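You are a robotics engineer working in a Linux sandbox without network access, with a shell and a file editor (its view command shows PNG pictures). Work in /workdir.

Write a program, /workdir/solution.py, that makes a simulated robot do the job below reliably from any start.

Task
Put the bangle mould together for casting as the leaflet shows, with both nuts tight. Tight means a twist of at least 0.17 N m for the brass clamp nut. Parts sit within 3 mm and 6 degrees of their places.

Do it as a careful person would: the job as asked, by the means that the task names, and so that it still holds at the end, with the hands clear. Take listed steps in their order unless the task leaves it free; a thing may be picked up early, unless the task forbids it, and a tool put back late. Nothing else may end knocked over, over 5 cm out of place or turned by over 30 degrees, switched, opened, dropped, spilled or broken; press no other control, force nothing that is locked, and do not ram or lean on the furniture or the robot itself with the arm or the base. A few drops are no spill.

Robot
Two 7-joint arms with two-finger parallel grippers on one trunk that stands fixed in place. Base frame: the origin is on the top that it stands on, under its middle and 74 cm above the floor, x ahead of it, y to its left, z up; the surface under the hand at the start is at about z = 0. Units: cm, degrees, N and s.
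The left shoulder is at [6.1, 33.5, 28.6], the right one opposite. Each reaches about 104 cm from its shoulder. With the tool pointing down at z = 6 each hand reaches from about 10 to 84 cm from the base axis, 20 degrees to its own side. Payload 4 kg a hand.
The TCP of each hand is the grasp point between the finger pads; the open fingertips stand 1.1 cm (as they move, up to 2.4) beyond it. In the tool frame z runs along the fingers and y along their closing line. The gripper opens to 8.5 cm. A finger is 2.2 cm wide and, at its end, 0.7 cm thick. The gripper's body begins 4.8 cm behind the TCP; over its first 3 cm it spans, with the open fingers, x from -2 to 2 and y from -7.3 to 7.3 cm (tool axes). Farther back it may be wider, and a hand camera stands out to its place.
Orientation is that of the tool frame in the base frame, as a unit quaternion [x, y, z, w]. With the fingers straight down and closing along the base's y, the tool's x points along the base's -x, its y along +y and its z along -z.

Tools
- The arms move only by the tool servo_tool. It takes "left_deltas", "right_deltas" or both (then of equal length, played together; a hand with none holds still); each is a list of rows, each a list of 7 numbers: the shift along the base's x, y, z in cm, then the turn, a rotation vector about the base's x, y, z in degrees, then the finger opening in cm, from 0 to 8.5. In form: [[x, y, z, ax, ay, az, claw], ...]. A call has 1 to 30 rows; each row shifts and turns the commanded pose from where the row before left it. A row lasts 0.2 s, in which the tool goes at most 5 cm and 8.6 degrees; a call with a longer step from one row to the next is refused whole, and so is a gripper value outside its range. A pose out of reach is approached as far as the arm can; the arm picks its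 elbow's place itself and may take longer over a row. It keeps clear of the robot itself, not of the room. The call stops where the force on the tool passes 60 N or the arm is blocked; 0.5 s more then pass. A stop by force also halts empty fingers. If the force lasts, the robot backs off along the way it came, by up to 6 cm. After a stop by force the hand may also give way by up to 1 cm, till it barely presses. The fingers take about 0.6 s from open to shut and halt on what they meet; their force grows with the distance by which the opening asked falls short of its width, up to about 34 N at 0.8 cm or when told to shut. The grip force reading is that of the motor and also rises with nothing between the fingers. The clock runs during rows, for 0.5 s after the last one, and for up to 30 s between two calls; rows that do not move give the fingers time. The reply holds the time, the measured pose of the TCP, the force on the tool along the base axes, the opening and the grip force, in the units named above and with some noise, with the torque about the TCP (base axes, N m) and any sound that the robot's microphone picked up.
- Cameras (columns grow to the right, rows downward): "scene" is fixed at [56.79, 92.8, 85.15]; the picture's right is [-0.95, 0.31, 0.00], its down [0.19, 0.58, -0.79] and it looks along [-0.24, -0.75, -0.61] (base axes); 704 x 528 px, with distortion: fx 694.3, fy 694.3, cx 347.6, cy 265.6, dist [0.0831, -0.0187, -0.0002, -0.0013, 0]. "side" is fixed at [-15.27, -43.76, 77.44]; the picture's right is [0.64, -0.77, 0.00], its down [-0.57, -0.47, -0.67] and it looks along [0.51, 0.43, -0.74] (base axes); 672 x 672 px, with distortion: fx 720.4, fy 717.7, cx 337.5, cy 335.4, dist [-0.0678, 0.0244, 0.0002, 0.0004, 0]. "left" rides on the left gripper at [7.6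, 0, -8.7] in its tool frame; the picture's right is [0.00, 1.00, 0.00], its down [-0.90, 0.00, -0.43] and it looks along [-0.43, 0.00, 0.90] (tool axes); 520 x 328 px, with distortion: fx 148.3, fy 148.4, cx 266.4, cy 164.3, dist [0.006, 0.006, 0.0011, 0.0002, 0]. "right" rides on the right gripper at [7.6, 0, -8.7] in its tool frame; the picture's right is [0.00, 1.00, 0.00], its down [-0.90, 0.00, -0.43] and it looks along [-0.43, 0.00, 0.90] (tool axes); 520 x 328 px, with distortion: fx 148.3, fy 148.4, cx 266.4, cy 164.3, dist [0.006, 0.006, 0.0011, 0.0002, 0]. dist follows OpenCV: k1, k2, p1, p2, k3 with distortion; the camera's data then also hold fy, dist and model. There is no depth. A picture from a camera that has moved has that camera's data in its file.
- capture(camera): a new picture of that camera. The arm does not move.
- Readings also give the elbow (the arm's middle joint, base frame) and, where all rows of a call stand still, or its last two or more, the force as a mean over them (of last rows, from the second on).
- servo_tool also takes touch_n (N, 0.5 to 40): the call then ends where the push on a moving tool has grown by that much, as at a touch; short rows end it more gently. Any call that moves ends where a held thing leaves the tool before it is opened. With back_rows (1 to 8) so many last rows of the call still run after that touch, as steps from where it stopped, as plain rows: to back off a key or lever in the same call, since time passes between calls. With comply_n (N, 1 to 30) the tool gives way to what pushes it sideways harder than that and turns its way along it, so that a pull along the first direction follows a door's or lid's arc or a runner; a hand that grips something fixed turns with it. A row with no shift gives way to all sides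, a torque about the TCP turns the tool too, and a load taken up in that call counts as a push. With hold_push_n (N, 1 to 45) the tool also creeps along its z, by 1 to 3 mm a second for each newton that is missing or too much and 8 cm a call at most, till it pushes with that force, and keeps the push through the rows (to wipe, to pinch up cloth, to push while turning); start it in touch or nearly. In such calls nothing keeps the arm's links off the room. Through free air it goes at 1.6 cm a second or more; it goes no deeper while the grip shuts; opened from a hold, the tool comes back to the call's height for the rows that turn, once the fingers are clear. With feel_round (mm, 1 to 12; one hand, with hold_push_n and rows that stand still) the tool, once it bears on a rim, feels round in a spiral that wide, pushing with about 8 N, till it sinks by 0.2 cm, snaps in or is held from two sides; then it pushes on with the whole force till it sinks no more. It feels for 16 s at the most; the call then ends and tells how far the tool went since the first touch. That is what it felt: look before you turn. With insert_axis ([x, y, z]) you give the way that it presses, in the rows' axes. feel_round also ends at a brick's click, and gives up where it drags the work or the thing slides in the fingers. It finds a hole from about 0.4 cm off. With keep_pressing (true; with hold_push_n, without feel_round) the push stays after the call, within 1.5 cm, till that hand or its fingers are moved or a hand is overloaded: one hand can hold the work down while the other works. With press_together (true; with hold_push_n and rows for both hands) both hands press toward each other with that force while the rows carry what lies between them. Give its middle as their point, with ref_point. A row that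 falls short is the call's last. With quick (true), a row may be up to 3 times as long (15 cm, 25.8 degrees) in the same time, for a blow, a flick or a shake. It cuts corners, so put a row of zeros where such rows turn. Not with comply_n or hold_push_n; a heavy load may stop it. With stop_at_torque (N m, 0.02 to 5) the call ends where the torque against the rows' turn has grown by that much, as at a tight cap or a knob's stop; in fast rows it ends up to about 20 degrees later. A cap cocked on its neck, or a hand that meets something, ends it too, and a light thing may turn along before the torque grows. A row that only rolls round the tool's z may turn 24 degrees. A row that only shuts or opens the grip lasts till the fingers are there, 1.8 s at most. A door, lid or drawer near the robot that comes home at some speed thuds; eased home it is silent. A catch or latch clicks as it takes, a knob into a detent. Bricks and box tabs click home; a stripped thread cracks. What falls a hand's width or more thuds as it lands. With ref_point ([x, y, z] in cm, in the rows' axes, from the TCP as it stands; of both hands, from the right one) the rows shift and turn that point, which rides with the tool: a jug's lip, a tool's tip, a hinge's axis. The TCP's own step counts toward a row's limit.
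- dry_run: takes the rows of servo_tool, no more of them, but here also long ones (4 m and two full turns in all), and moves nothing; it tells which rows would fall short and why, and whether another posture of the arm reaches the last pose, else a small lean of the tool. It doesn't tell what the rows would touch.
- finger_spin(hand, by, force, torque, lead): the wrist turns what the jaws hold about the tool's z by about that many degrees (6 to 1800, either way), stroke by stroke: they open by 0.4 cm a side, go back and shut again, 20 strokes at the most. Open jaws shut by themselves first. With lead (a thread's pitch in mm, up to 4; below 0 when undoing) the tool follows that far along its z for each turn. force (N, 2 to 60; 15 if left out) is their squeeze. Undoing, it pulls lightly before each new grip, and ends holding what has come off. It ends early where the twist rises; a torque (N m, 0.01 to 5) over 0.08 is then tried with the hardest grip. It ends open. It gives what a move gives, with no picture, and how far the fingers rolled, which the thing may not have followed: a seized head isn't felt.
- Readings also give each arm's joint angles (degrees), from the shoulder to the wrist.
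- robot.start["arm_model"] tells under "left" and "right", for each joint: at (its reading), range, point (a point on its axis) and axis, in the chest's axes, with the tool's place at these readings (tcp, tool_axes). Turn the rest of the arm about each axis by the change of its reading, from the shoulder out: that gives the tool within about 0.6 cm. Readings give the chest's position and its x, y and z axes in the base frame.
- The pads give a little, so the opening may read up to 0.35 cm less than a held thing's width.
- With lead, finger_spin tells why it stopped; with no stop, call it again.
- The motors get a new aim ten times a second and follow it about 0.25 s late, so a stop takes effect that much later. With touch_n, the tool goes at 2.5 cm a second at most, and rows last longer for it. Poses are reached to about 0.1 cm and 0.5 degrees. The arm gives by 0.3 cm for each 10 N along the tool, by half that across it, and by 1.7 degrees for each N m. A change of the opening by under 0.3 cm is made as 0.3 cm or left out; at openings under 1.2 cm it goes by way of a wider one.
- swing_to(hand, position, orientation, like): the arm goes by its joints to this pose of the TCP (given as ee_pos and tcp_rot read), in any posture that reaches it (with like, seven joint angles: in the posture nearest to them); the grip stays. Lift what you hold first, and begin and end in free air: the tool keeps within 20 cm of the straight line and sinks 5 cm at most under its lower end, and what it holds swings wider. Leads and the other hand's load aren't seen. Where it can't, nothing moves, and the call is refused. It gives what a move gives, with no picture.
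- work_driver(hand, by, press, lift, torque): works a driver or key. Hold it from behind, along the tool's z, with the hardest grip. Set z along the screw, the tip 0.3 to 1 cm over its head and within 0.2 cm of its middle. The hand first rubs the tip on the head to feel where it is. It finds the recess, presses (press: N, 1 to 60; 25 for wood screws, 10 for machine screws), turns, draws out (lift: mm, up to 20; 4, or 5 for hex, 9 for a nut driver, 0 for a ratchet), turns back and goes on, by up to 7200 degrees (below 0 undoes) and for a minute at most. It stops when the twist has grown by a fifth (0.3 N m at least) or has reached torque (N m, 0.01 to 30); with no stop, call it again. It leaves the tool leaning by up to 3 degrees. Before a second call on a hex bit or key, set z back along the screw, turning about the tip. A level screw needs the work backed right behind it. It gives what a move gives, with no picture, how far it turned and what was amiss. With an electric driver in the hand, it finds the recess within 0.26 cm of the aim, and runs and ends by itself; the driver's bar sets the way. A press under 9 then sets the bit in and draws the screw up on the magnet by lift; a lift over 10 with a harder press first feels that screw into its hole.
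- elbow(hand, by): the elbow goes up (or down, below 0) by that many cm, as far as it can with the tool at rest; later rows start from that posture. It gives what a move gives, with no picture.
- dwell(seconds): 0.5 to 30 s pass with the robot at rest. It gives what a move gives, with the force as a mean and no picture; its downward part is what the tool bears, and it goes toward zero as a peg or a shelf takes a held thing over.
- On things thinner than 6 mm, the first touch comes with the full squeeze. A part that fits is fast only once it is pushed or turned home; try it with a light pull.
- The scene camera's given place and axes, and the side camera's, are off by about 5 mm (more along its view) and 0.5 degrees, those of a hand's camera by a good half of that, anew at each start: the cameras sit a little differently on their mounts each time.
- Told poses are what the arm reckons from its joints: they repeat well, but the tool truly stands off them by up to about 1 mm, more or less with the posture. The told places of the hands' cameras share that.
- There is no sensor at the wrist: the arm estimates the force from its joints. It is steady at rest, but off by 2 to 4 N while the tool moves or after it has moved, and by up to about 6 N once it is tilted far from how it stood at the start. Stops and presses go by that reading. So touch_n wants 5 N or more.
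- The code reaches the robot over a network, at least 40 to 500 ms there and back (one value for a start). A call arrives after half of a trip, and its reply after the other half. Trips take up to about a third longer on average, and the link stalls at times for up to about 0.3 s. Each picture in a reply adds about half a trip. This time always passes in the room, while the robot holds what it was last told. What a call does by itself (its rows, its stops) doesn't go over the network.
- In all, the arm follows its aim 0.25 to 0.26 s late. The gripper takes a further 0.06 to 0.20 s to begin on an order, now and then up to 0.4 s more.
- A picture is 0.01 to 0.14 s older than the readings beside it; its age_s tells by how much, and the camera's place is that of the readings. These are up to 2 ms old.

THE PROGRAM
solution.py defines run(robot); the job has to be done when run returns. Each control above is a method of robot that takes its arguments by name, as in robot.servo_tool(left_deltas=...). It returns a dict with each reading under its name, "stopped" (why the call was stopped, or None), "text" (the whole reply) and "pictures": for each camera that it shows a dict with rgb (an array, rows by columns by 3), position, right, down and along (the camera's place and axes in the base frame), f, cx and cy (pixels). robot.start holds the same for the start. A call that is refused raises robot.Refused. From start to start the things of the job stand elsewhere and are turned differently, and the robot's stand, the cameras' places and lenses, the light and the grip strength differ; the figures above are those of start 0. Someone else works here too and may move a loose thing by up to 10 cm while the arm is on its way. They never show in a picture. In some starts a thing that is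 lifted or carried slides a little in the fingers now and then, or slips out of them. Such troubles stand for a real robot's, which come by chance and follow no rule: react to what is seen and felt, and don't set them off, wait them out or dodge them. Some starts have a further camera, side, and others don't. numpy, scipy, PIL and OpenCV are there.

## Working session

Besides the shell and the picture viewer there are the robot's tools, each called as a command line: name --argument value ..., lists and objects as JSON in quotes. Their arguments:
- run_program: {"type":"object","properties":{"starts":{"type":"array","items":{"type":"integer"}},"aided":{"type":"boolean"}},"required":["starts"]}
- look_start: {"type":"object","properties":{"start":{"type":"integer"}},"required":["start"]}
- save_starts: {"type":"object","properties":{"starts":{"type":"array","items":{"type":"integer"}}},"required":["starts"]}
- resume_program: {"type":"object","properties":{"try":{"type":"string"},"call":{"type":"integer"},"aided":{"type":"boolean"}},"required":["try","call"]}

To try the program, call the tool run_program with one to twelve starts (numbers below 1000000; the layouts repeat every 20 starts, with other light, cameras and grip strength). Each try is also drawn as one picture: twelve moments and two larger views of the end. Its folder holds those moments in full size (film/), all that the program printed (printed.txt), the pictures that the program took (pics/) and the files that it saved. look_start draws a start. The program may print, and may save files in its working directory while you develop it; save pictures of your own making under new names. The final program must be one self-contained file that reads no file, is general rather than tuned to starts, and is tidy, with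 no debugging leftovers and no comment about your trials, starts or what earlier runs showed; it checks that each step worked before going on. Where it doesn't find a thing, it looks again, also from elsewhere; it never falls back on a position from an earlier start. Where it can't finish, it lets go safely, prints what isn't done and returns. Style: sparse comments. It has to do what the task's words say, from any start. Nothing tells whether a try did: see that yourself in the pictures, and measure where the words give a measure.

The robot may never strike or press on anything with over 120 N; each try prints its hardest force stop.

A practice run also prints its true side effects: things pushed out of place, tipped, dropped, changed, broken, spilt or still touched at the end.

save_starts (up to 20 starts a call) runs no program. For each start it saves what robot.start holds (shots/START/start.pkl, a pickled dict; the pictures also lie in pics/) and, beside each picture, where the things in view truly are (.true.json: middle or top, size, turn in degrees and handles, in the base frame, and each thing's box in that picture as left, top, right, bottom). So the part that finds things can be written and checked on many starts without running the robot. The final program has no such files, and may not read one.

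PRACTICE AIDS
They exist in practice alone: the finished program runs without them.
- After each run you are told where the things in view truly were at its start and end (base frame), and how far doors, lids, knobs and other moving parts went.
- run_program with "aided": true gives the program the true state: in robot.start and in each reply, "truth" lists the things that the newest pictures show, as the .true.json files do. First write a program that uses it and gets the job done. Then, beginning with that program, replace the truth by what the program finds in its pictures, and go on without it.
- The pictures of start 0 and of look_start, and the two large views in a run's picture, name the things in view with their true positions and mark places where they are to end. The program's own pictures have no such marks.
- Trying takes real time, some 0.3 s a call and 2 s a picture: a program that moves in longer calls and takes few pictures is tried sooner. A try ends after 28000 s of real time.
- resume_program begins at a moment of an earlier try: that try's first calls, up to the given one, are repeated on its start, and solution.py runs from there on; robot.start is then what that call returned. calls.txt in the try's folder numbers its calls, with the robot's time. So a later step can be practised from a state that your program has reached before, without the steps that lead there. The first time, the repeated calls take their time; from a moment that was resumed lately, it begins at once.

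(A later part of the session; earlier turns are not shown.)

View /workdir/w/a.png

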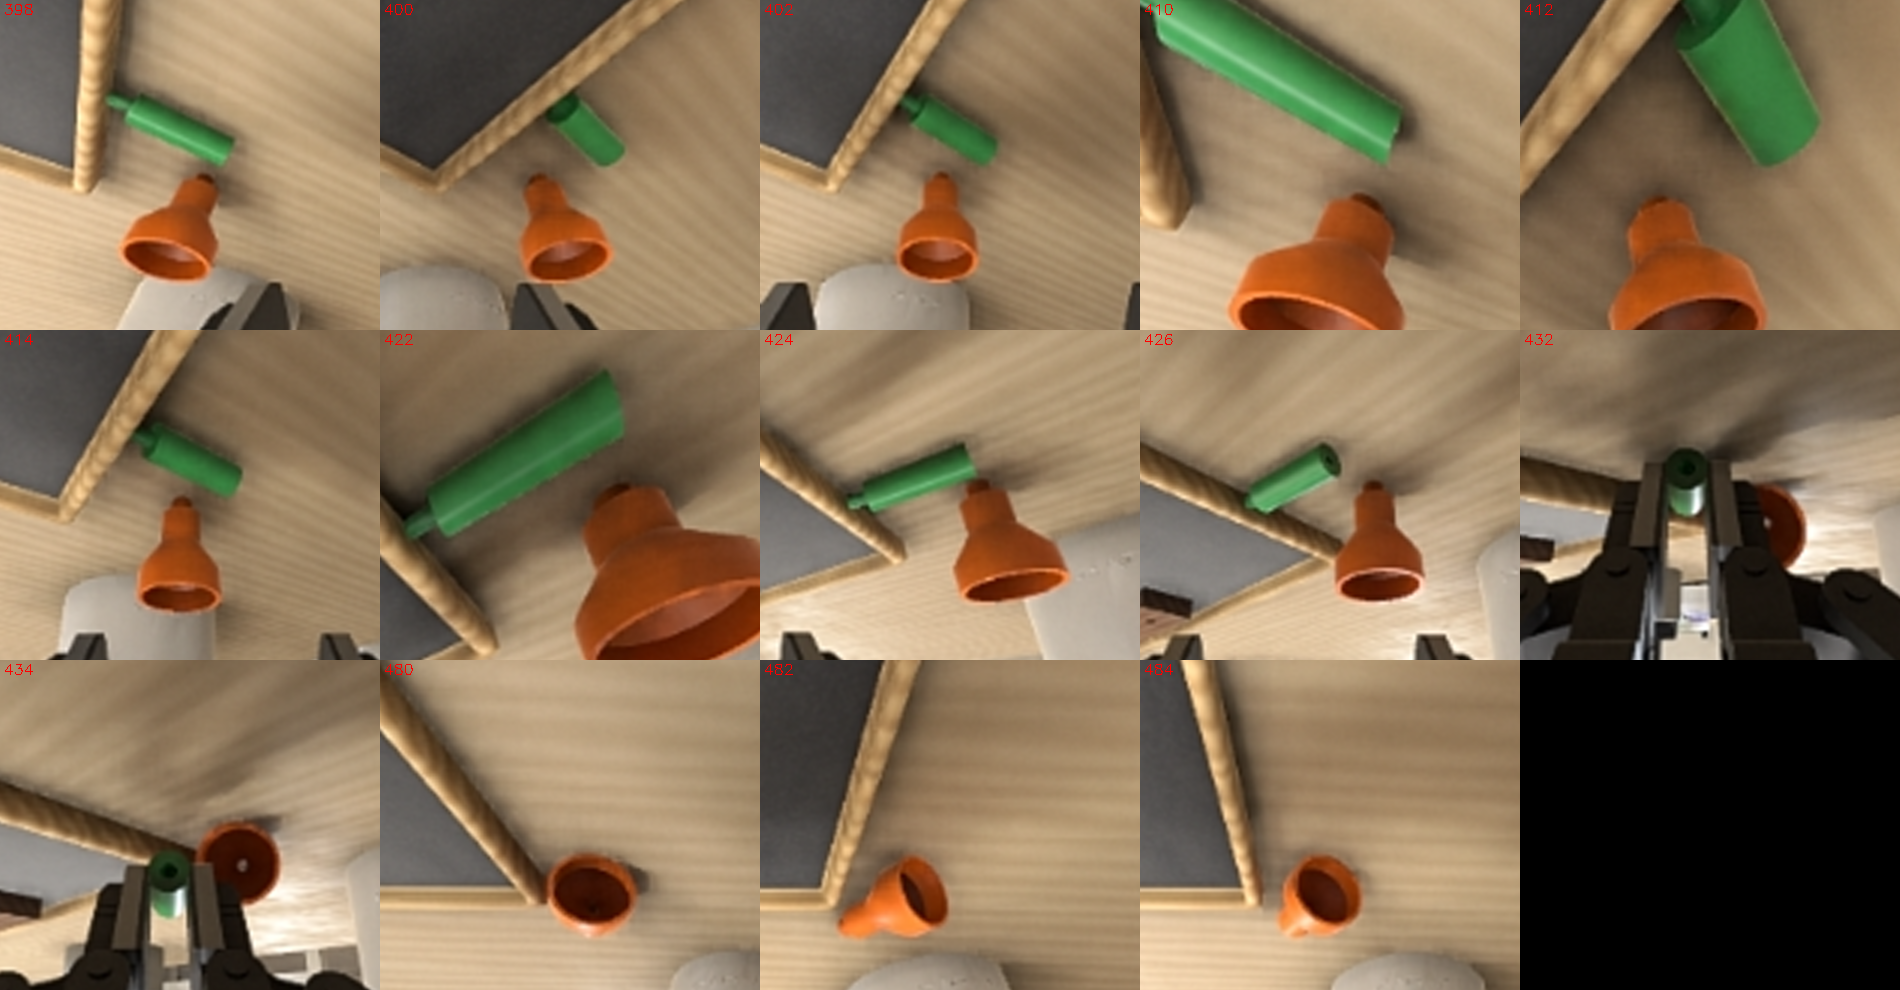

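```bash
cd /workdir; wc -l src/*; cat w/build.sh; cat src/a_motion.py
```

```text
  210 src/a_motion.py
  240 src/b_vision.py
  168 src/c_parts.py
  174 src/d_plan.py
  201 src/e_find.py
  592 src/f_job.py
 1585 total
#!/bin/bash
# build.sh [extra files...]  : development build
cat src/a_motion.py src/b_vision.py src/c_parts.py src/d_plan.py src/e_find.py src/f_job.py "$@" w/dbg.py > solution.py
python -m py_compile solution.py
import contextlib
import copy
import functools
import itertools

import cv2
import numpy as np
from scipy.ndimage import gaussian_filter1d
from scipy.spatial.transform import Rotation as Rot

UP = np.array([0.0, 0.0, 1.0])


class Trouble(Exception):
    """A step did not work out."""


class Refusal(Trouble):
    """A move could not be made, and no harm is done."""


# ---------------------------------------------------------------- geometry

def wrap(angle):
    return (angle + 180.0) % 360.0 - 180.0


def unit(v):
    return v / np.maximum(np.linalg.norm(v, axis=-1, keepdims=True), 1e-9)


def heading(angle):
    return np.array([np.cos(np.radians(angle)), np.sin(np.radians(angle)), 0.0])


def bearing(v):
    return np.degrees(np.arctan2(v[1], v[0]))


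def turn(vector):
    return Rot.from_rotvec(np.radians(vector)).as_matrix()


def frame(yaw, lean):
    """Tool axes: fingers down, camera looking along yaw, tips swung that way by lean."""
    cy, sy, cl, sl = (f(np.radians(a)) for a in (yaw, lean) for f in (np.cos, np.sin))
    x = np.stack([-cy * cl, -sy * cl, -sl], -1)
    y = np.stack([-sy, cy, 0 * cy], -1)
    z = np.stack([cy * sl, sy * sl, -cl], -1)
    return np.stack([x, y, z], -1)


def tip_reach(opening):
    """How far the fingertips stand beyond the TCP."""
    return np.sqrt(5.72 ** 2 - (opening / 2 - 0.55) ** 2) - 3.26


def strain(joints):
    """How awkward rows of joint angles are; inf past the safe limits or with the wrist turned over."""
    used = abs(joints) / [150, 110, 165, 142, 150, 112, 162]
    cost = (used ** 8).sum(1) + abs(joints[:, 2]) / 25 + abs(joints[:, 4]) / 90
    over = (joints[:, 5] < 0) & (abs(joints[:, 4]) > 70)
    return np.where((used.max(1) > 1) | (joints[:, 3] < 30) | over, np.inf, cost)


def raised(pose, by):
    return np.asarray(pose, float) + [0, 0, by, 0, 0]


# ---------------------------------------------------------------- arms

class Arm:
    """One arm. A pose is (x, y, z, yaw, lean)."""

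    def __init__(self, robot, side):
        self.robot, self.side = robot, side
        self.sign = 1 if side == 'left' else -1
        model, chest = robot.start['arm_model'][side], np.array(robot.start['chest position'])
        self.zero = np.array(model['at'])
        self.points, self.axes = np.array(model['point']) + chest, unit(np.array(model['axis']))
        self.tcp = np.array(model['tcp']) + chest
        self.tool = Rot.from_matrix(np.array(model['tool_axes']).T).as_matrix()
        self.shoulder = self.points[0] * [1, 1, 0]
        self.claw, self.load = 8.5, None
        self.mount, self.calibrated = np.zeros(6), False
        self.read(robot.start)
        self.aim = self.pose

    def read(self, reply):
        def get(name):
            return np.array(reply[f'{self.side}_{name}'], float)
        self.p, self.R = get('ee_pos'), Rot.from_quat(get('tcp_rot')).as_matrix()
        self.joints, self.force, self.torque = get('joint angles'), get('contact_force'), get('wrist_torque')
        self.opening, self.squeeze = float(get('gripper_width')), float(get('grip_force'))
        yaw = wrap(bearing(self.R[:, 1]) - 90)
        lean = np.degrees(np.arctan2(self.R[:, 2] @ heading(yaw), -self.R[2, 2]))
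        self.pose = np.r_[self.p, yaw, lean]
        return reply

    def chain(self, joints):
        """TCP, tool axes, joint points and joint axes for rows of joint angles."""
        R, t = np.tile(np.eye(3), (len(joints), 1, 1)), np.zeros((len(joints), 3))
        points, axes = [], []
        for point, axis, change in zip(self.points, self.axes, (joints - self.zero).T):
            points.append(R @ point + t)
            axes.append(R @ axis)
            R = R @ turn(change[:, None] * axis)
            t = points[-1] - R @ point
        return R @ self.tcp + t, R @ self.tool, np.stack(points, 1), np.stack(axes, 1)

    def advance(self, joints, poses, free=1.0):
        """One least-motion step of the joints toward the poses, as the arm itself takes it."""
        p, R, points, axes = self.chain(joints)
        wanted = frame(poses[:, 3], poses[:, 4])
        error = np.c_[poses[:, :3] - p, 30 * Rot.from_matrix(wanted @ R.transpose(0, 2, 1)).as_rotvec()]
        J = np.concatenate([np.cross(axes, p[:, None] - points), 30 * axes], 2) * np.reshape(free, (-1, 1))
        step = np.degrees(J @ np.linalg.solve(J.transpose(0, 2, 1) @ J + np.eye(6), error[..., None]))[..., 0]
        return joints + step / np.maximum(1, abs(step).max(1, keepdims=True) / 25)

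    def reach(self, poses, joints):
        """Joint angles for the poses, near the given ones and with the same swivel of the elbow."""
        poses = np.atleast_2d(poses)
        joints = np.broadcast_to(joints, (len(poses), 7))
        for _ in range(16):
            joints = self.advance(joints, poses, [1, 1, 0, 1, 1, 1, 1])
        p, R = self.chain(joints)[:2]
        miss = abs(p - poses[:, :3]).max(1) + 30 * abs(R - frame(poses[:, 3], poses[:, 4])).max((1, 2))
        return np.where(miss[:, None] < 0.3, wrap(joints), 180.0)

    def postures(self, poses):
        """Six postures for each pose: three swivels of the elbow and the wrist either way round."""
        poses = np.repeat(poses, 3, 0)
        toward = bearing((poses[:, :3] - 31 * frame(poses[:, 3], poses[:, 4])[:, :, 2] - self.shoulder).T)
        joints = np.tile([[0.0, 20, swivel, 115, 0, 45, 0] for swivel in (0, 25, -25)], (len(poses) // 3, 1))
        joints[:, 0], joints[:, 6] = -self.sign * toward, 180 - self.sign * (poses[:, 3] - toward)
        joints = self.reach(poses, joints)
        return np.stack([joints, wrap(joints * [1, 1, 1, 1, 1, -1, 1] + [0, 0, 0, 0, 180, 0, 180])], 1).reshape(-1, 7)

    def call(self, control, **arguments):
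        try:
            return self.read(getattr(self.robot, control)(**arguments))
        except self.robot.Refused as refusal:
            raise Refusal(f'the {self.side} arm refused: {refusal}') from None

    def halt(self, why):
        self.aim = self.pose
        raise Trouble(f'the {self.side} arm: {why}')

    def swing(self, pose, joints):
        orientation = Rot.from_matrix(frame(pose[3], pose[4])).as_quat().tolist()
        stopped = self.call('swing_to', hand=self.side, position=pose[:3].tolist(), orientation=orientation,
                            like=joints.tolist())['stopped']
        if stopped or np.linalg.norm(self.p - pose[:3]) > 1:
            self.halt(stopped or 'fell short')
        self.aim = np.array(pose, float)

    def play(self, rows, **options):
        """Run the rows; tells whether they ended at a touch."""
        for first in range(0, len(rows), 30):
            chunk = np.array(rows[first:first + 30], float).tolist()
            stopped = self.call('servo_tool', **{f'{self.side}_deltas': chunk}, **options)['stopped']
            if stopped and (not options or 'measured' in stopped):
                self.halt(stopped)
            if stopped:
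                return True
        return False

    def still(self, count):
        return [[0, 0, 0, 0, 0, 0, self.claw]] * count

    def go(self, pose, step=3.5, **options):
        """Go straight from the commanded pose to this one; tells whether that ended at a touch."""
        span = np.r_[pose[:3] - self.aim[:3], wrap(pose[3:] - self.aim[3:])]
        count = int(max(np.linalg.norm(span[:3]) / step, np.linalg.norm(span[3:]) / 7)) + 1
        frames = frame(*np.linspace(self.aim[3:], self.aim[3:] + span[3:], count + 1).T)
        frames[0] = self.R if self.aim is self.pose else frames[0]
        turns = Rot.from_matrix(frames[1:] @ frames[:-1].transpose(0, 2, 1)).as_rotvec(degrees=True)
        if self.play([[*span[:3] / count, *by, self.claw] for by in turns] + self.still(1), **options):
            self.aim = self.aim + span * ((self.p - self.aim[:3]) @ span[:3]) / max(span[:3] @ span[:3], 1e-6)
            return True
        if np.linalg.norm(self.p - pose[:3]) > 0.8:
            self.halt('fell short')
        self.aim = np.array(pose, float)
        return False

    def spin(self, by, torque, pitch):
        """Turn what stands between the jaws; gives why that stopped early, if it did, and how far the fingers rolled."""
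        reply = self.call('finger_spin', hand=self.side, by=by, force=60, torque=torque, lead=10 * pitch)
        self.aim = self.pose
        return reply['stopped'] or '', abs(reply.get('fingers rolled', 0))

    def unwind(self, yaw, joints):
        """Roll the upright tool back to a yaw, the way round that takes the wrist back to these joint angles."""
        wound = 1.2 * self.sign * (self.joints[6] - joints[6])
        by = wound + wrap(yaw - self.aim[3] - wound)
        count = int(abs(by) / 15) + 1
        self.play([[0, 0, 0, 0, 0, by / count, self.claw]] * count)
        self.aim = np.r_[self.aim[:3], yaw, self.aim[4]]

    def lower(self, pose, step):
        """Go down to the pose, or till something bears the tool; gives the height left to go."""
        touched, left = self.go(pose, step, touch_n=7), self.p[2] - pose[2]
        return max(0.01, left) if touched or left > 0.2 else 0.0

    def grip(self, opening):
        self.claw = float(np.clip(opening, 0, 8.5))
        self.play(self.still(3))

    def holds(self, width):
        return self.squeeze > 6 and -0.4 < self.opening - width < 0.6
```

```bash
cd /workdir; cat src/b_vision.py src/c_parts.py
```

```text
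# ---------------------------------------------------------------- cameras

CAMERA_AT = np.array([7.62, 0.0, -8.65])
CAMERA_AXES = turn([0, -25.5, 0]) @ turn([0, 0, 90])


def box(xs, ys, zs):
    return np.array([(x, y, z) for x in xs for y in ys for z in zs], float)


class View:
    """A picture of a hand camera, with the tool's pose when it was taken."""

    def __init__(self, arm, picture):
        self.arm, self.tool_p, self.opening = arm, arm.p, arm.opening
        told = np.array([picture[k] for k in ('right', 'down', 'along')], float).T
        self.tool_R = Rot.from_matrix(told @ CAMERA_AXES.T).as_matrix()
        self.rgb = np.asarray(picture['rgb'], np.float32)
        self.focal = np.array([picture['f'], picture.get('fy', picture['f'])], float)
        self.centre = np.array([picture['cx'], picture['cy']], float)
        self.dist = np.array(picture.get('dist', np.zeros(5)), float)
        self.clear = ~self.hand()
        logs = np.log(cv2.GaussianBlur(self.rgb, (0, 0), 0.7) + 4)
        tint = logs[..., ::2] - logs[..., 1:2]
        palm = self.paint([self.tool_p + box((-2, 2), (-3, 3), (-8, -5.5)) @ self.tool_R.T])
        self.red, self.blue = (tint - np.median(tint[palm], 0)).transpose(2, 0, 1)
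        self.light = self.rgb.min(2) / np.percentile(self.rgb.min(2)[self.clear], 80)

    def camera(self, mount=None):
        mount = self.arm.mount if mount is None else mount
        return (self.tool_p + self.tool_R @ (CAMERA_AT + mount[:3]), self.tool_R @ turn(mount[3:]) @ CAMERA_AXES)

    def project(self, points, mount=None):
        eye, axes = self.camera(mount)
        local = (points - eye) @ axes
        flat = np.clip(local[..., :2] / np.maximum(local[..., 2:], 0.01), -4, 4)
        x, y, (k1, k2, p1, p2, k3) = flat[..., 0], flat[..., 1], self.dist
        r = x * x + y * y
        return self.centre + self.focal * np.stack([x * k + 2 * p1 * x * y + p2 * (r + 2 * x * x),
                                                    y * k + 2 * p2 * x * y + p1 * (r + 2 * y * y)], -1)

    def at_height(self, pixels, z):
        flat = cv2.undistortPoints(((np.reshape(pixels, (-1, 1, 2)) - self.centre) / self.focal),
                                   np.eye(3), self.dist)[:, 0]
        eye, axes = self.camera()
        rays = np.c_[flat, np.ones(len(flat))] @ axes.T
        return eye + rays * ((z - eye[2]) / np.minimum(rays[:, 2], -0.01))[:, None]

    def paint(self, hulls, grow=0):
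        mask = np.zeros(self.rgb.shape[:2], np.uint8)
        for hull in hulls:
            pixels = np.round(self.project(hull) * 8).astype(np.int32)
            cv2.fillConvexPoly(mask, cv2.convexHull(pixels), 1, shift=3)
        return cv2.dilate(mask, cv2.getStructuringElement(cv2.MORPH_ELLIPSE, (2 * grow + 1,) * 2)) > 0

    def without(self, parts):
        """This view, less what the parts cover."""
        view = copy.copy(self)
        view.clear = self.clear & ~self.paint([hull for part in parts for hull in part.hulls()], 2)
        return view

    def stencil(self, kind):
        """This view with white where the picture has that kind of part's colour, and black elsewhere."""
        view = copy.copy(self)
        view.mask = cv2.morphologyEx(kind.colour(self).astype(np.uint8), cv2.MORPH_OPEN, np.ones((3, 3))) > 0
        view.rgb = view.mask[..., None] * np.float32([255, 200, 0])
        return view

    def hand(self):
        """Where the gripper covers the picture."""
        half, tip = self.opening / 2, tip_reach(self.opening)
        hulls = [box((-2, 2), (-4, 4), (-8, -4.9))]
        for s in (-1, 1):
            hulls += [np.r_[box((-1.1, 1.1), (s * half, s * (half + 0.7)), (tip,)),
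                            box((-1.1, 1.1), (s * half, s * (half + 1.45)), (tip - 0.8, tip - 3.8))],
                      np.r_[box((-1.4, 1.4), (s * half, s * (half + 2.4)), (tip - 3.9,)),
                            box((-2, 2), (s * 0.5, s * 7.3), (-7.5,))]]
        hulls = [self.tool_p + hull @ self.tool_R.T for hull in hulls]
        return self.paint(hulls, 2 if self.arm.calibrated else 14)

    def sample(self, image, pixels):
        pixels = np.asarray(pixels, np.float32)
        grid = pixels.reshape(-1, 1, 2) if pixels.ndim == 2 else pixels
        values = cv2.remap(image.astype(np.float32), grid, None, cv2.INTER_LINEAR)
        return values.reshape(pixels.shape[:-1] + image.shape[2:])

    def edges(self, points, tangents, reach, channels):
        """The picture's edges next to the projected points: places, normals and which were found."""
        pixels = self.project(points)
        along = unit(self.project(points + 0.01 * tangents) - pixels)
        normals = along[:, ::-1] * [1, -1]
        offsets = np.arange(-reach - 2, reach + 2.01, 0.25)
        lines = pixels[:, None] + normals[:, None] * offsets[:, None]
        profile = np.mean([self.sample(self.rgb, lines + k * along[:, None]) for k in (-0.7, 0, 0.7)], 0)
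        slope = 4 * np.linalg.norm(gaussian_filter1d(profile @ channels.T, 2.5, axis=1, order=1), axis=2)
        open_ = self.sample(self.clear, lines) > 0.99
        peak = (slope >= np.roll(slope, 1, 1)) & (slope > np.roll(slope, -1, 1)) & (abs(offsets) <= reach) & open_
        row, best = np.arange(len(pixels)), (peak * slope * np.exp(-(offsets / reach) ** 2)).argmax(1)
        before, top, after = slope[row, best - 1], slope[row, best], slope[row, best + 1]
        shift = offsets[best] + 0.125 * (before - after) / np.minimum(before - 2 * top + after, -1e-6)
        seen = self.sample(self.clear, pixels) > 0.99
        return pixels + normals * shift[:, None], normals, seen & peak[row, best] & (top > 4), seen


# ---------------------------------------------------------------- shapes

def line(a, b, trim=0.25):
    a, b = np.array(a, float), np.array(b, float)
    length = np.linalg.norm(b - a)
    steps = np.linspace(trim, length - trim, max(2, int(length / 0.35)))
    return a + unit(b - a) * steps[:, None], np.tile(unit(b - a), (len(steps), 1))


def arc(centre, radius, count, start=0, end=360):
    angles = np.radians(start + (end - start) * (np.arange(count) + 0.5) / count)
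    c, s = np.cos(angles), np.sin(angles)
    return centre + radius * np.c_[c, s, 0 * c], np.c_[-s, c, 0 * c]


def joined(curves):
    return tuple(np.concatenate(part) for part in zip(*curves))


def rectangle(a, b, z):
    corners = [(a, -b, z), (a, b, z), (-a, b, z), (-a, -b, z)]
    return [line(corners[i - 1], corners[i], 0.4) for i in range(4)]


class Flat:
    """A part that is known by the edges of its top face."""

    def __init__(self, curves, channels=np.eye(3)):
        self.points, self.tangents = joined(curves)
        self.channels = np.array(channels, float)

    def outline(self, eye):
        return self.points, self.tangents


class Turned:
    """A part that is round about its z, from (radius, z) pairs; rings are edges on top faces."""

    def __init__(self, profile, rings=(), channels=np.eye(3)):
        self.channels = np.array(channels, float)
        self.radii, self.levels = np.array(profile, float).T
        self.rings, self.height = rings, self.levels[-1]

    def covers(self, eye, points, before=False):
        """Whether the sight lines through the points meet the part."""
        rays = unit(points - eye)
        span = np.hypot(self.height, 2 * self.radii.max())
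        depth = np.linspace(-span, -0.15 if before else span, 160)
        path = points[:, None] + rays[:, None] * depth[:, None]
        radius = np.interp(path[..., 2], self.levels, self.radii, left=-1, right=-1)
        return (np.hypot(path[..., 0], path[..., 1]) < radius).any(1)

    def outline(self, eye):
        curves = [arc([0, 0, z], r, int(14 + 14 * r)) for r, z in zip(self.radii, self.levels)]
        for r0, z0, r1, z1 in zip(self.radii, self.levels, self.radii[1:], self.levels[1:]):
            if z1 - z0 > 0.3:
                cosine = (r0 + (r1 - r0) * (eye[2] - z0) / (z1 - z0)) / max(np.hypot(*eye[:2]), 1e-6)
                for side in (-1, 1) if abs(cosine) < 0.98 else ():
                    out = heading(bearing(eye) + side * np.degrees(np.arccos(cosine)))
                    a, b = r0 * out + z0 * UP, r1 * out + z1 * UP
                    steps = np.linspace(0.15, 0.85, int((z1 - z0) / 0.2) + 1)[:, None]
                    curves.append((a + (b - a) * steps, np.tile(unit(b - a), (len(steps), 1))))
        points, tangents = joined(curves)
        across = 0.05 * unit(np.cross(tangents, points - eye))
        keep = ~(self.covers(eye, points + across) & self.covers(eye, points - across))
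        curves = [(points[keep], tangents[keep])]
        for r, z in self.rings:
            if unit(eye - z * UP)[2] > 0.45:
                points, tangents = arc([0, 0, z], r, int(14 + 14 * r))
                keep = ~self.covers(eye, points + 0.02 * UP, before=True)
                curves.append((points[keep], tangents[keep]))
        return joined(curves)


class Body:
    """A shape at a pose, with the freedom (cm, degrees, along the given axes) that a fit leaves it."""

    def __init__(self, shape, p, R, freedom=(2, 2, 0, 0, 0, 20), axes=None):
        self.shape, self.p, self.R = shape, np.array(p, float), np.array(R, float)
        self.freedom, self.axes = np.array(freedom, float), np.eye(3) if axes is None else axes
        self.pivot, self.match, self.seen = np.zeros(3), 0.0, 0.0

    @property
    def yaw(self):
        return bearing(self.R[:, 0])

    def at(self, point):
        return self.p + np.asarray(point, float) @ self.R.T

    def moved(self, change):
        R = turn(self.axes @ change[3:]) @ self.R
        return self.at(self.pivot) + self.axes @ change[:3] - R @ self.pivot, R


def fit(bodies, views, reaches=(6, 4, 3, 2, 2), calibrate=False):
    """Shift the bodies (and the camera's mount) till their edges lie on those of the pictures."""
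    arm = views[0].arm
    spread = np.concatenate([b.freedom for b in bodies] + [np.array([1, 1, 1, 0.5, 0.5, 0.5]) * calibrate])
    free, state, mount = np.flatnonzero(spread), np.zeros(len(spread)), arm.mount

    def misses(state, k, view, points, targets, normals):
        p, R = bodies[k].moved(state[6 * k:6 * k + 6])
        seen_from = view.arm.mount if view.arm is not arm else mount + state[-6:]
        return ((view.project(p + points @ R.T, seen_from) - targets) * normals).sum(1)

    for reach in reaches:
        pairs, totals = [], np.zeros((len(bodies), 2))
        for k, body in enumerate(bodies):
            p, R = body.moved(state[6 * k:6 * k + 6])
            for view in views:
                points, tangents = body.shape.outline((view.camera()[0] - p) @ R)
                targets, normals, found, seen = view.edges(p + points @ R.T, tangents @ R.T, reach, body.shape.channels)
                totals[k] += seen.sum(), len(seen)
                if found.any():
                    pairs.append((k, view, points[found], targets[found], normals[found]))
        slopes = []
        for pair in pairs:
            base, slope = misses(state, *pair), np.zeros((len(pair[2]), len(state)))
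            for i in free[(free // 6 == pair[0]) | (free >= len(state) - 6)]:
                slope[:, i] = (misses(state + 1e-3 * np.eye(len(state))[i], *pair) - base) / 1e-3
            slopes.append(slope[:, free])
        for _ in range(4 if pairs else 0):
            miss, slope = np.concatenate([misses(state, *pair) for pair in pairs]), np.concatenate(slopes)
            weight = 2 / (1 + (miss / max(0.35, reach / 5)) ** 2)
            state[free] -= np.linalg.solve(slope.T @ (slope * weight[:, None]) + np.diag(spread[free] ** -2.0),
                                           slope.T @ (weight * miss) + state[free] / spread[free] ** 2)
        arm.mount = mount + state[-6:]
    hits = np.zeros(len(bodies))
    for pair in pairs:
        hits[pair[0]] += np.exp(-0.5 * (misses(state, *pair) / 0.6) ** 2).sum()
    for k, body in enumerate(bodies):
        body.p, body.R = body.moved(state[6 * k:6 * k + 6])
        body.match, body.seen = hits[k] / max(totals[k, 0], 8), totals[k, 0] / totals[k, 1]


# ---------------------------------------------------------------- the parts, each with its origin at its foot

STUD, STUD_TOP, BASE_TOP, PLATE_TOP = 4.9, 5.0, 1.2, 4.0
VENT_PORT, CONE_PORT = np.array([0, -3.43, 0.8]), np.array([0, 3.45, 0.8])


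def drum(radius, low, high, x=0.0):
    levels = np.linspace(low, high, int((high - low) / 0.8) + 2)
    return np.concatenate([arc([x, 0, z], radius, int(6 + 6 * radius))[0] for z in levels])


def slab(corners, low, high):
    edge = joined([line([*a, 0], [*b, 0], 0) for a, b in zip(corners, corners[1:] + corners[:1])])[0][::2]
    edge = np.r_[edge, np.c_[corners, np.zeros(len(corners))]]
    return np.r_[edge + low * UP, edge + high * UP]


def block(x0, x1, y0, y1, low, high):
    return slab([(x0, y0), (x1, y0), (x1, y1), (x0, y1)], low, high)


class Grasp:
    """Where the fingers take a part: the point on its top, the width, the depth, and the closing line's turn from x."""

    def __init__(self, at, width, depth, turned=0.0, slack=1.2):
        self.at, self.width, self.depth, self.turned = np.array(at, float), width, depth, turned
        self.pinch, self.opening = self.at - depth / 2 * UP, width + slack


class Kind:
    """A kind of part: its colour, its edges, its bulk as convex pieces, and its grasps, the best first."""

    def __init__(self, name, colour, shape, bulk, *grasps):
        self.name, self.colour, self.shape, self.bulk, self.grasps = name, colour, shape, bulk, grasps
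        self.points = np.concatenate(bulk)
        self.middle, self.big = self.points.mean(0), np.ptp(self.points[:, 1]) > 5
        self.round = isinstance(shape, Turned)

    def makeshifts(self):
        """Skewed grasps for shifting a round part that lies on its side; the jaws turn it square as they shut."""
        best = self.grasps[0]
        return tuple(Grasp(best.at, best.width, best.depth, by, 1.2 + abs(by) / 14) for by in (-20, 20, -35, 35, -50, 50))


SHELL_SIDE = [(0, 3.77), (0, 4.7), (4.4, 4.7), (5.8, 3.3), (5.8, 0)]

BASE = Kind('base', lambda v: (v.blue > -0.06) & (abs(v.red) < 0.15),
            Flat(rectangle(7, 5.2, 1.05), channels=[[1, 0, -1]]),
            [block(-7, 7, -5.2, 5.2, 0, BASE_TOP)] + [drum(0.25, BASE_TOP, STUD_TOP, s * STUD) for s in (-1, 1)])
CORE = Kind('core', lambda v: (v.light > 1) & (v.blue > -0.12) & (abs(v.red) < 0.1),
            Turned([(3.12, 0), (3.12, 2), (0.76, 2.001), (0.76, 5.15), (0.65, 5.3)], [(3.12, 2)]),
            [np.r_[drum(3.15, 0, 2), drum(2, 2, 2)], drum(0.78, 2, 5.3)], Grasp((0, 0, 5.3), 1.55, 2.4))
SHELL = Kind('half shell', lambda v: (v.red > 0.1) & (v.blue > -0.03),
             Flat([line((a[0], s * a[1], 2), (b[0], s * b[1], 2)) for s in (-1, 1)
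                   for a, b in zip(SHELL_SIDE, SHELL_SIDE[1:])]
                  + [arc([0, 0, 2], 3.77, 30, -86, 86), arc([STUD, 0, 2], 0.3, 10)]),
             [slab([(x, s * y) for x, y in piece], 0, 2) for s in (-1, 1)
              for piece in ([(0, 3.77), (0, 4.7), (4.4, 4.7), (2.3, 3)], [(2.3, 3), (4.4, 4.7), (5.8, 3.3), (5.8, 0), (3.77, 0)])],
             Grasp((4.7, 0, 2), 2.2, 1.15), *(Grasp((3.55, 3.55 * s, 2), 2.83, 1.15, 45 * s) for s in (-1, 1)))
PLATE = Kind('plate', lambda v: (v.red < -0.15) & (v.blue > 0.17),
             Flat(rectangle(5.8, 4.7, 0.8) + [arc([x, y, 0.8], r, 10) for x, y, r in (
                 (0, 0, 0.8), (STUD, 0, 0.3), (-STUD, 0, 0.3), (0, CONE_PORT[1], 0.36), (0, VENT_PORT[1], 0.22))]),
             [block(-5.8, 5.8, -4.7, 4.7, 0, 0.8)] + [block(x - 0.3, x + 0.3, -2.3, 2.3, 0.8, 2.2) for x in (-2.2, 2.2)],
             Grasp((0, 0, 2.2), 5.0, 1.1))
NUT = Kind('nut', lambda v: (v.blue < -0.6) & (v.red > -0.1) & (v.red < 0.15 - 0.27 * v.blue),
           Turned([(0.77, 0), (0.77, 1.38), (1.18, 1.4), (1.18, 2.5), (1.08, 2.6)], [(0.3, 2.6)]),
           [drum(0.77, 0, 1.4), drum(1.18, 1.4, 2.6)], Grasp((0, 0, 2.6), 2.36, 1.0))
VENT = Kind('vent tube', lambda v: (v.red < -0.25) & (v.blue < -0.05),
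            Turned([(0.2, 0), (0.24, 0.05), (0.24, 0.72), (0.6, 0.721), (0.6, 4)]),
            [drum(0.24, 0, 0.72), drum(0.6, 0.72, 4)], Grasp((0, 0, 4), 1.2, 1.7))
CONE = Kind('pouring cone', lambda v: (v.blue < -0.2) & (v.red > 0.42) & (v.red > 0.2 - 0.27 * v.blue),
            Turned([(0.36, 0), (0.41, 0.07), (0.41, 0.74), (0.76, 0.741), (0.76, 2), (1.51, 3.25), (1.51, 4.2)],
                   [(1.3, 4.2)]),
            [drum(0.41, 0, 0.74), drum(0.76, 0.74, 2), np.r_[drum(0.76, 2, 2), drum(1.51, 3.25, 4.2)]],
            Grasp((0, 0, 4.2), 3.02, 1.4))


class Part(Body):
    def __init__(self, kind, p, R):
        super().__init__(kind.shape, p, R)
        self.kind, self.fitted, self.shifted, self.tight = kind, kind is BASE, False, False

    @property
    def level(self):
        return self.R[2, 2] > 0.9999

    @property
    def upright(self):
        return self.R[2, 2] > 0.9

    @property
    def middle(self):
        return self.at(self.kind.middle)

    @property
    def heights(self):
        return self.at(self.kind.points)[:, 2]

    def hulls(self):
        return [self.at(piece) for piece in self.kind.bulk]

    def handle(self, grasp):
        """The point at which the part is taken, and how far below it the fingertips go."""
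        if self.upright or not self.kind.round:
            return self.at(grasp.at), grasp.depth
        point = self.at(grasp.pinch)
        return point, min(1.1, point[2] - self.heights.min() - 0.15)

    def grips(self, grasp, yaws, lean):
        """Tool poses that take the part between the ends of the pads."""
        point, depth = self.handle(grasp)
        R, side = frame(yaws, 0 * yaws + lean), 1.0 if lean > 0 else -1.0
        inward = side * frame(yaws, 0 * yaws)[:, :, 0] * max(0.0, 1.1 - 1.5 * np.sin(np.radians(abs(lean))))
        corner = point - depth * UP + inward
        return np.c_[corner - R @ [1.1 * side, 0, tip_reach(grasp.width)], yaws, 0 * yaws + lean]


class Load:
    """A part as the jaws hold and square it: its pose in the tool's axes."""

    def __init__(self, part, grasp, tool_p, tool_R):
        self.part, self.kind, self.grasp = part, part.kind, grasp
        self.sure, self.seen, self.home = part.level or not part.kind.big, None, None
        self.upright, self.origin = part.upright or self.kind.big, np.r_[part.middle[:2], part.heights.min()]
        R = tool_R.T @ part.R @ turn([0, 0, grasp.turned])
        axis, across = unit(R[:, 2] * [1, 0, 1]), np.array([0, 1.0 if R[1, 0] > 0 else -1.0, 0])
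        self.R = np.c_[across, np.cross(axis, across), axis] @ turn([0, 0, -grasp.turned])
        self.p = (part.at(grasp.pinch) - tool_p) @ tool_R * [1, 0, 1] - self.R @ grasp.pinch

    @property
    def points(self):
        return self.p + self.kind.points @ self.R.T

    @property
    def lean(self):
        """The tool's lean at which the part stands upright."""
        return np.degrees(np.arctan2(-self.R[0, 2], -self.R[2, 2]))

    def follow(self, tool_p, tool_R):
        self.part.p, self.part.R = tool_p + tool_R @ self.p, tool_R @ self.R

    def yaw_for(self, part_yaw):
        return wrap(part_yaw + bearing(self.R[1]) - 90)

    def over(self, place, yaws):
        """Tool poses that stand the part at the place."""
        yaws = np.atleast_1d(yaws)
        leans = np.full(len(yaws), self.lean)
        return np.c_[place - frame(yaws, leans) @ self.p, yaws, leans]

    def laid(self, spot, yaws):
        """Tool poses that put the part down at the spot: upright if it is big or was so, or else on its side."""
        leans = np.full(len(yaws), self.lean if self.upright else self.lean - 90 * np.sign(self.lean))
        points = self.points @ frame(yaws, leans).transpose(0, 2, 1)
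        return np.c_[spot[:2] - points.mean(1)[:, :2], spot[2] - points[..., 2].min(1), yaws, leans]


def hand_boxes(opening):
    """Lower and upper corners of boxes round one half of the hand, in its own axes; the pads come first."""
    half, tip = opening / 2, tip_reach(opening)
    return np.array([[(-1.1, half, tip - 0.8), (1.1, half + 1, tip)],
                     [(-1.1, half, tip - 3.8), (1.1, half + 1.45, tip - 0.8)],
                     [(-1.9, half, -4.8), (1.9, half + 2.6, tip - 3.8)],
                     [(-2, -1, -8.5), (2, 7.3, -3.5)],
                     [(6.8, -1, -12), (10.2, 2, -8.5)],
                     [(-5.8, -1, -19), (8.2, 5, -8.5)]])
```

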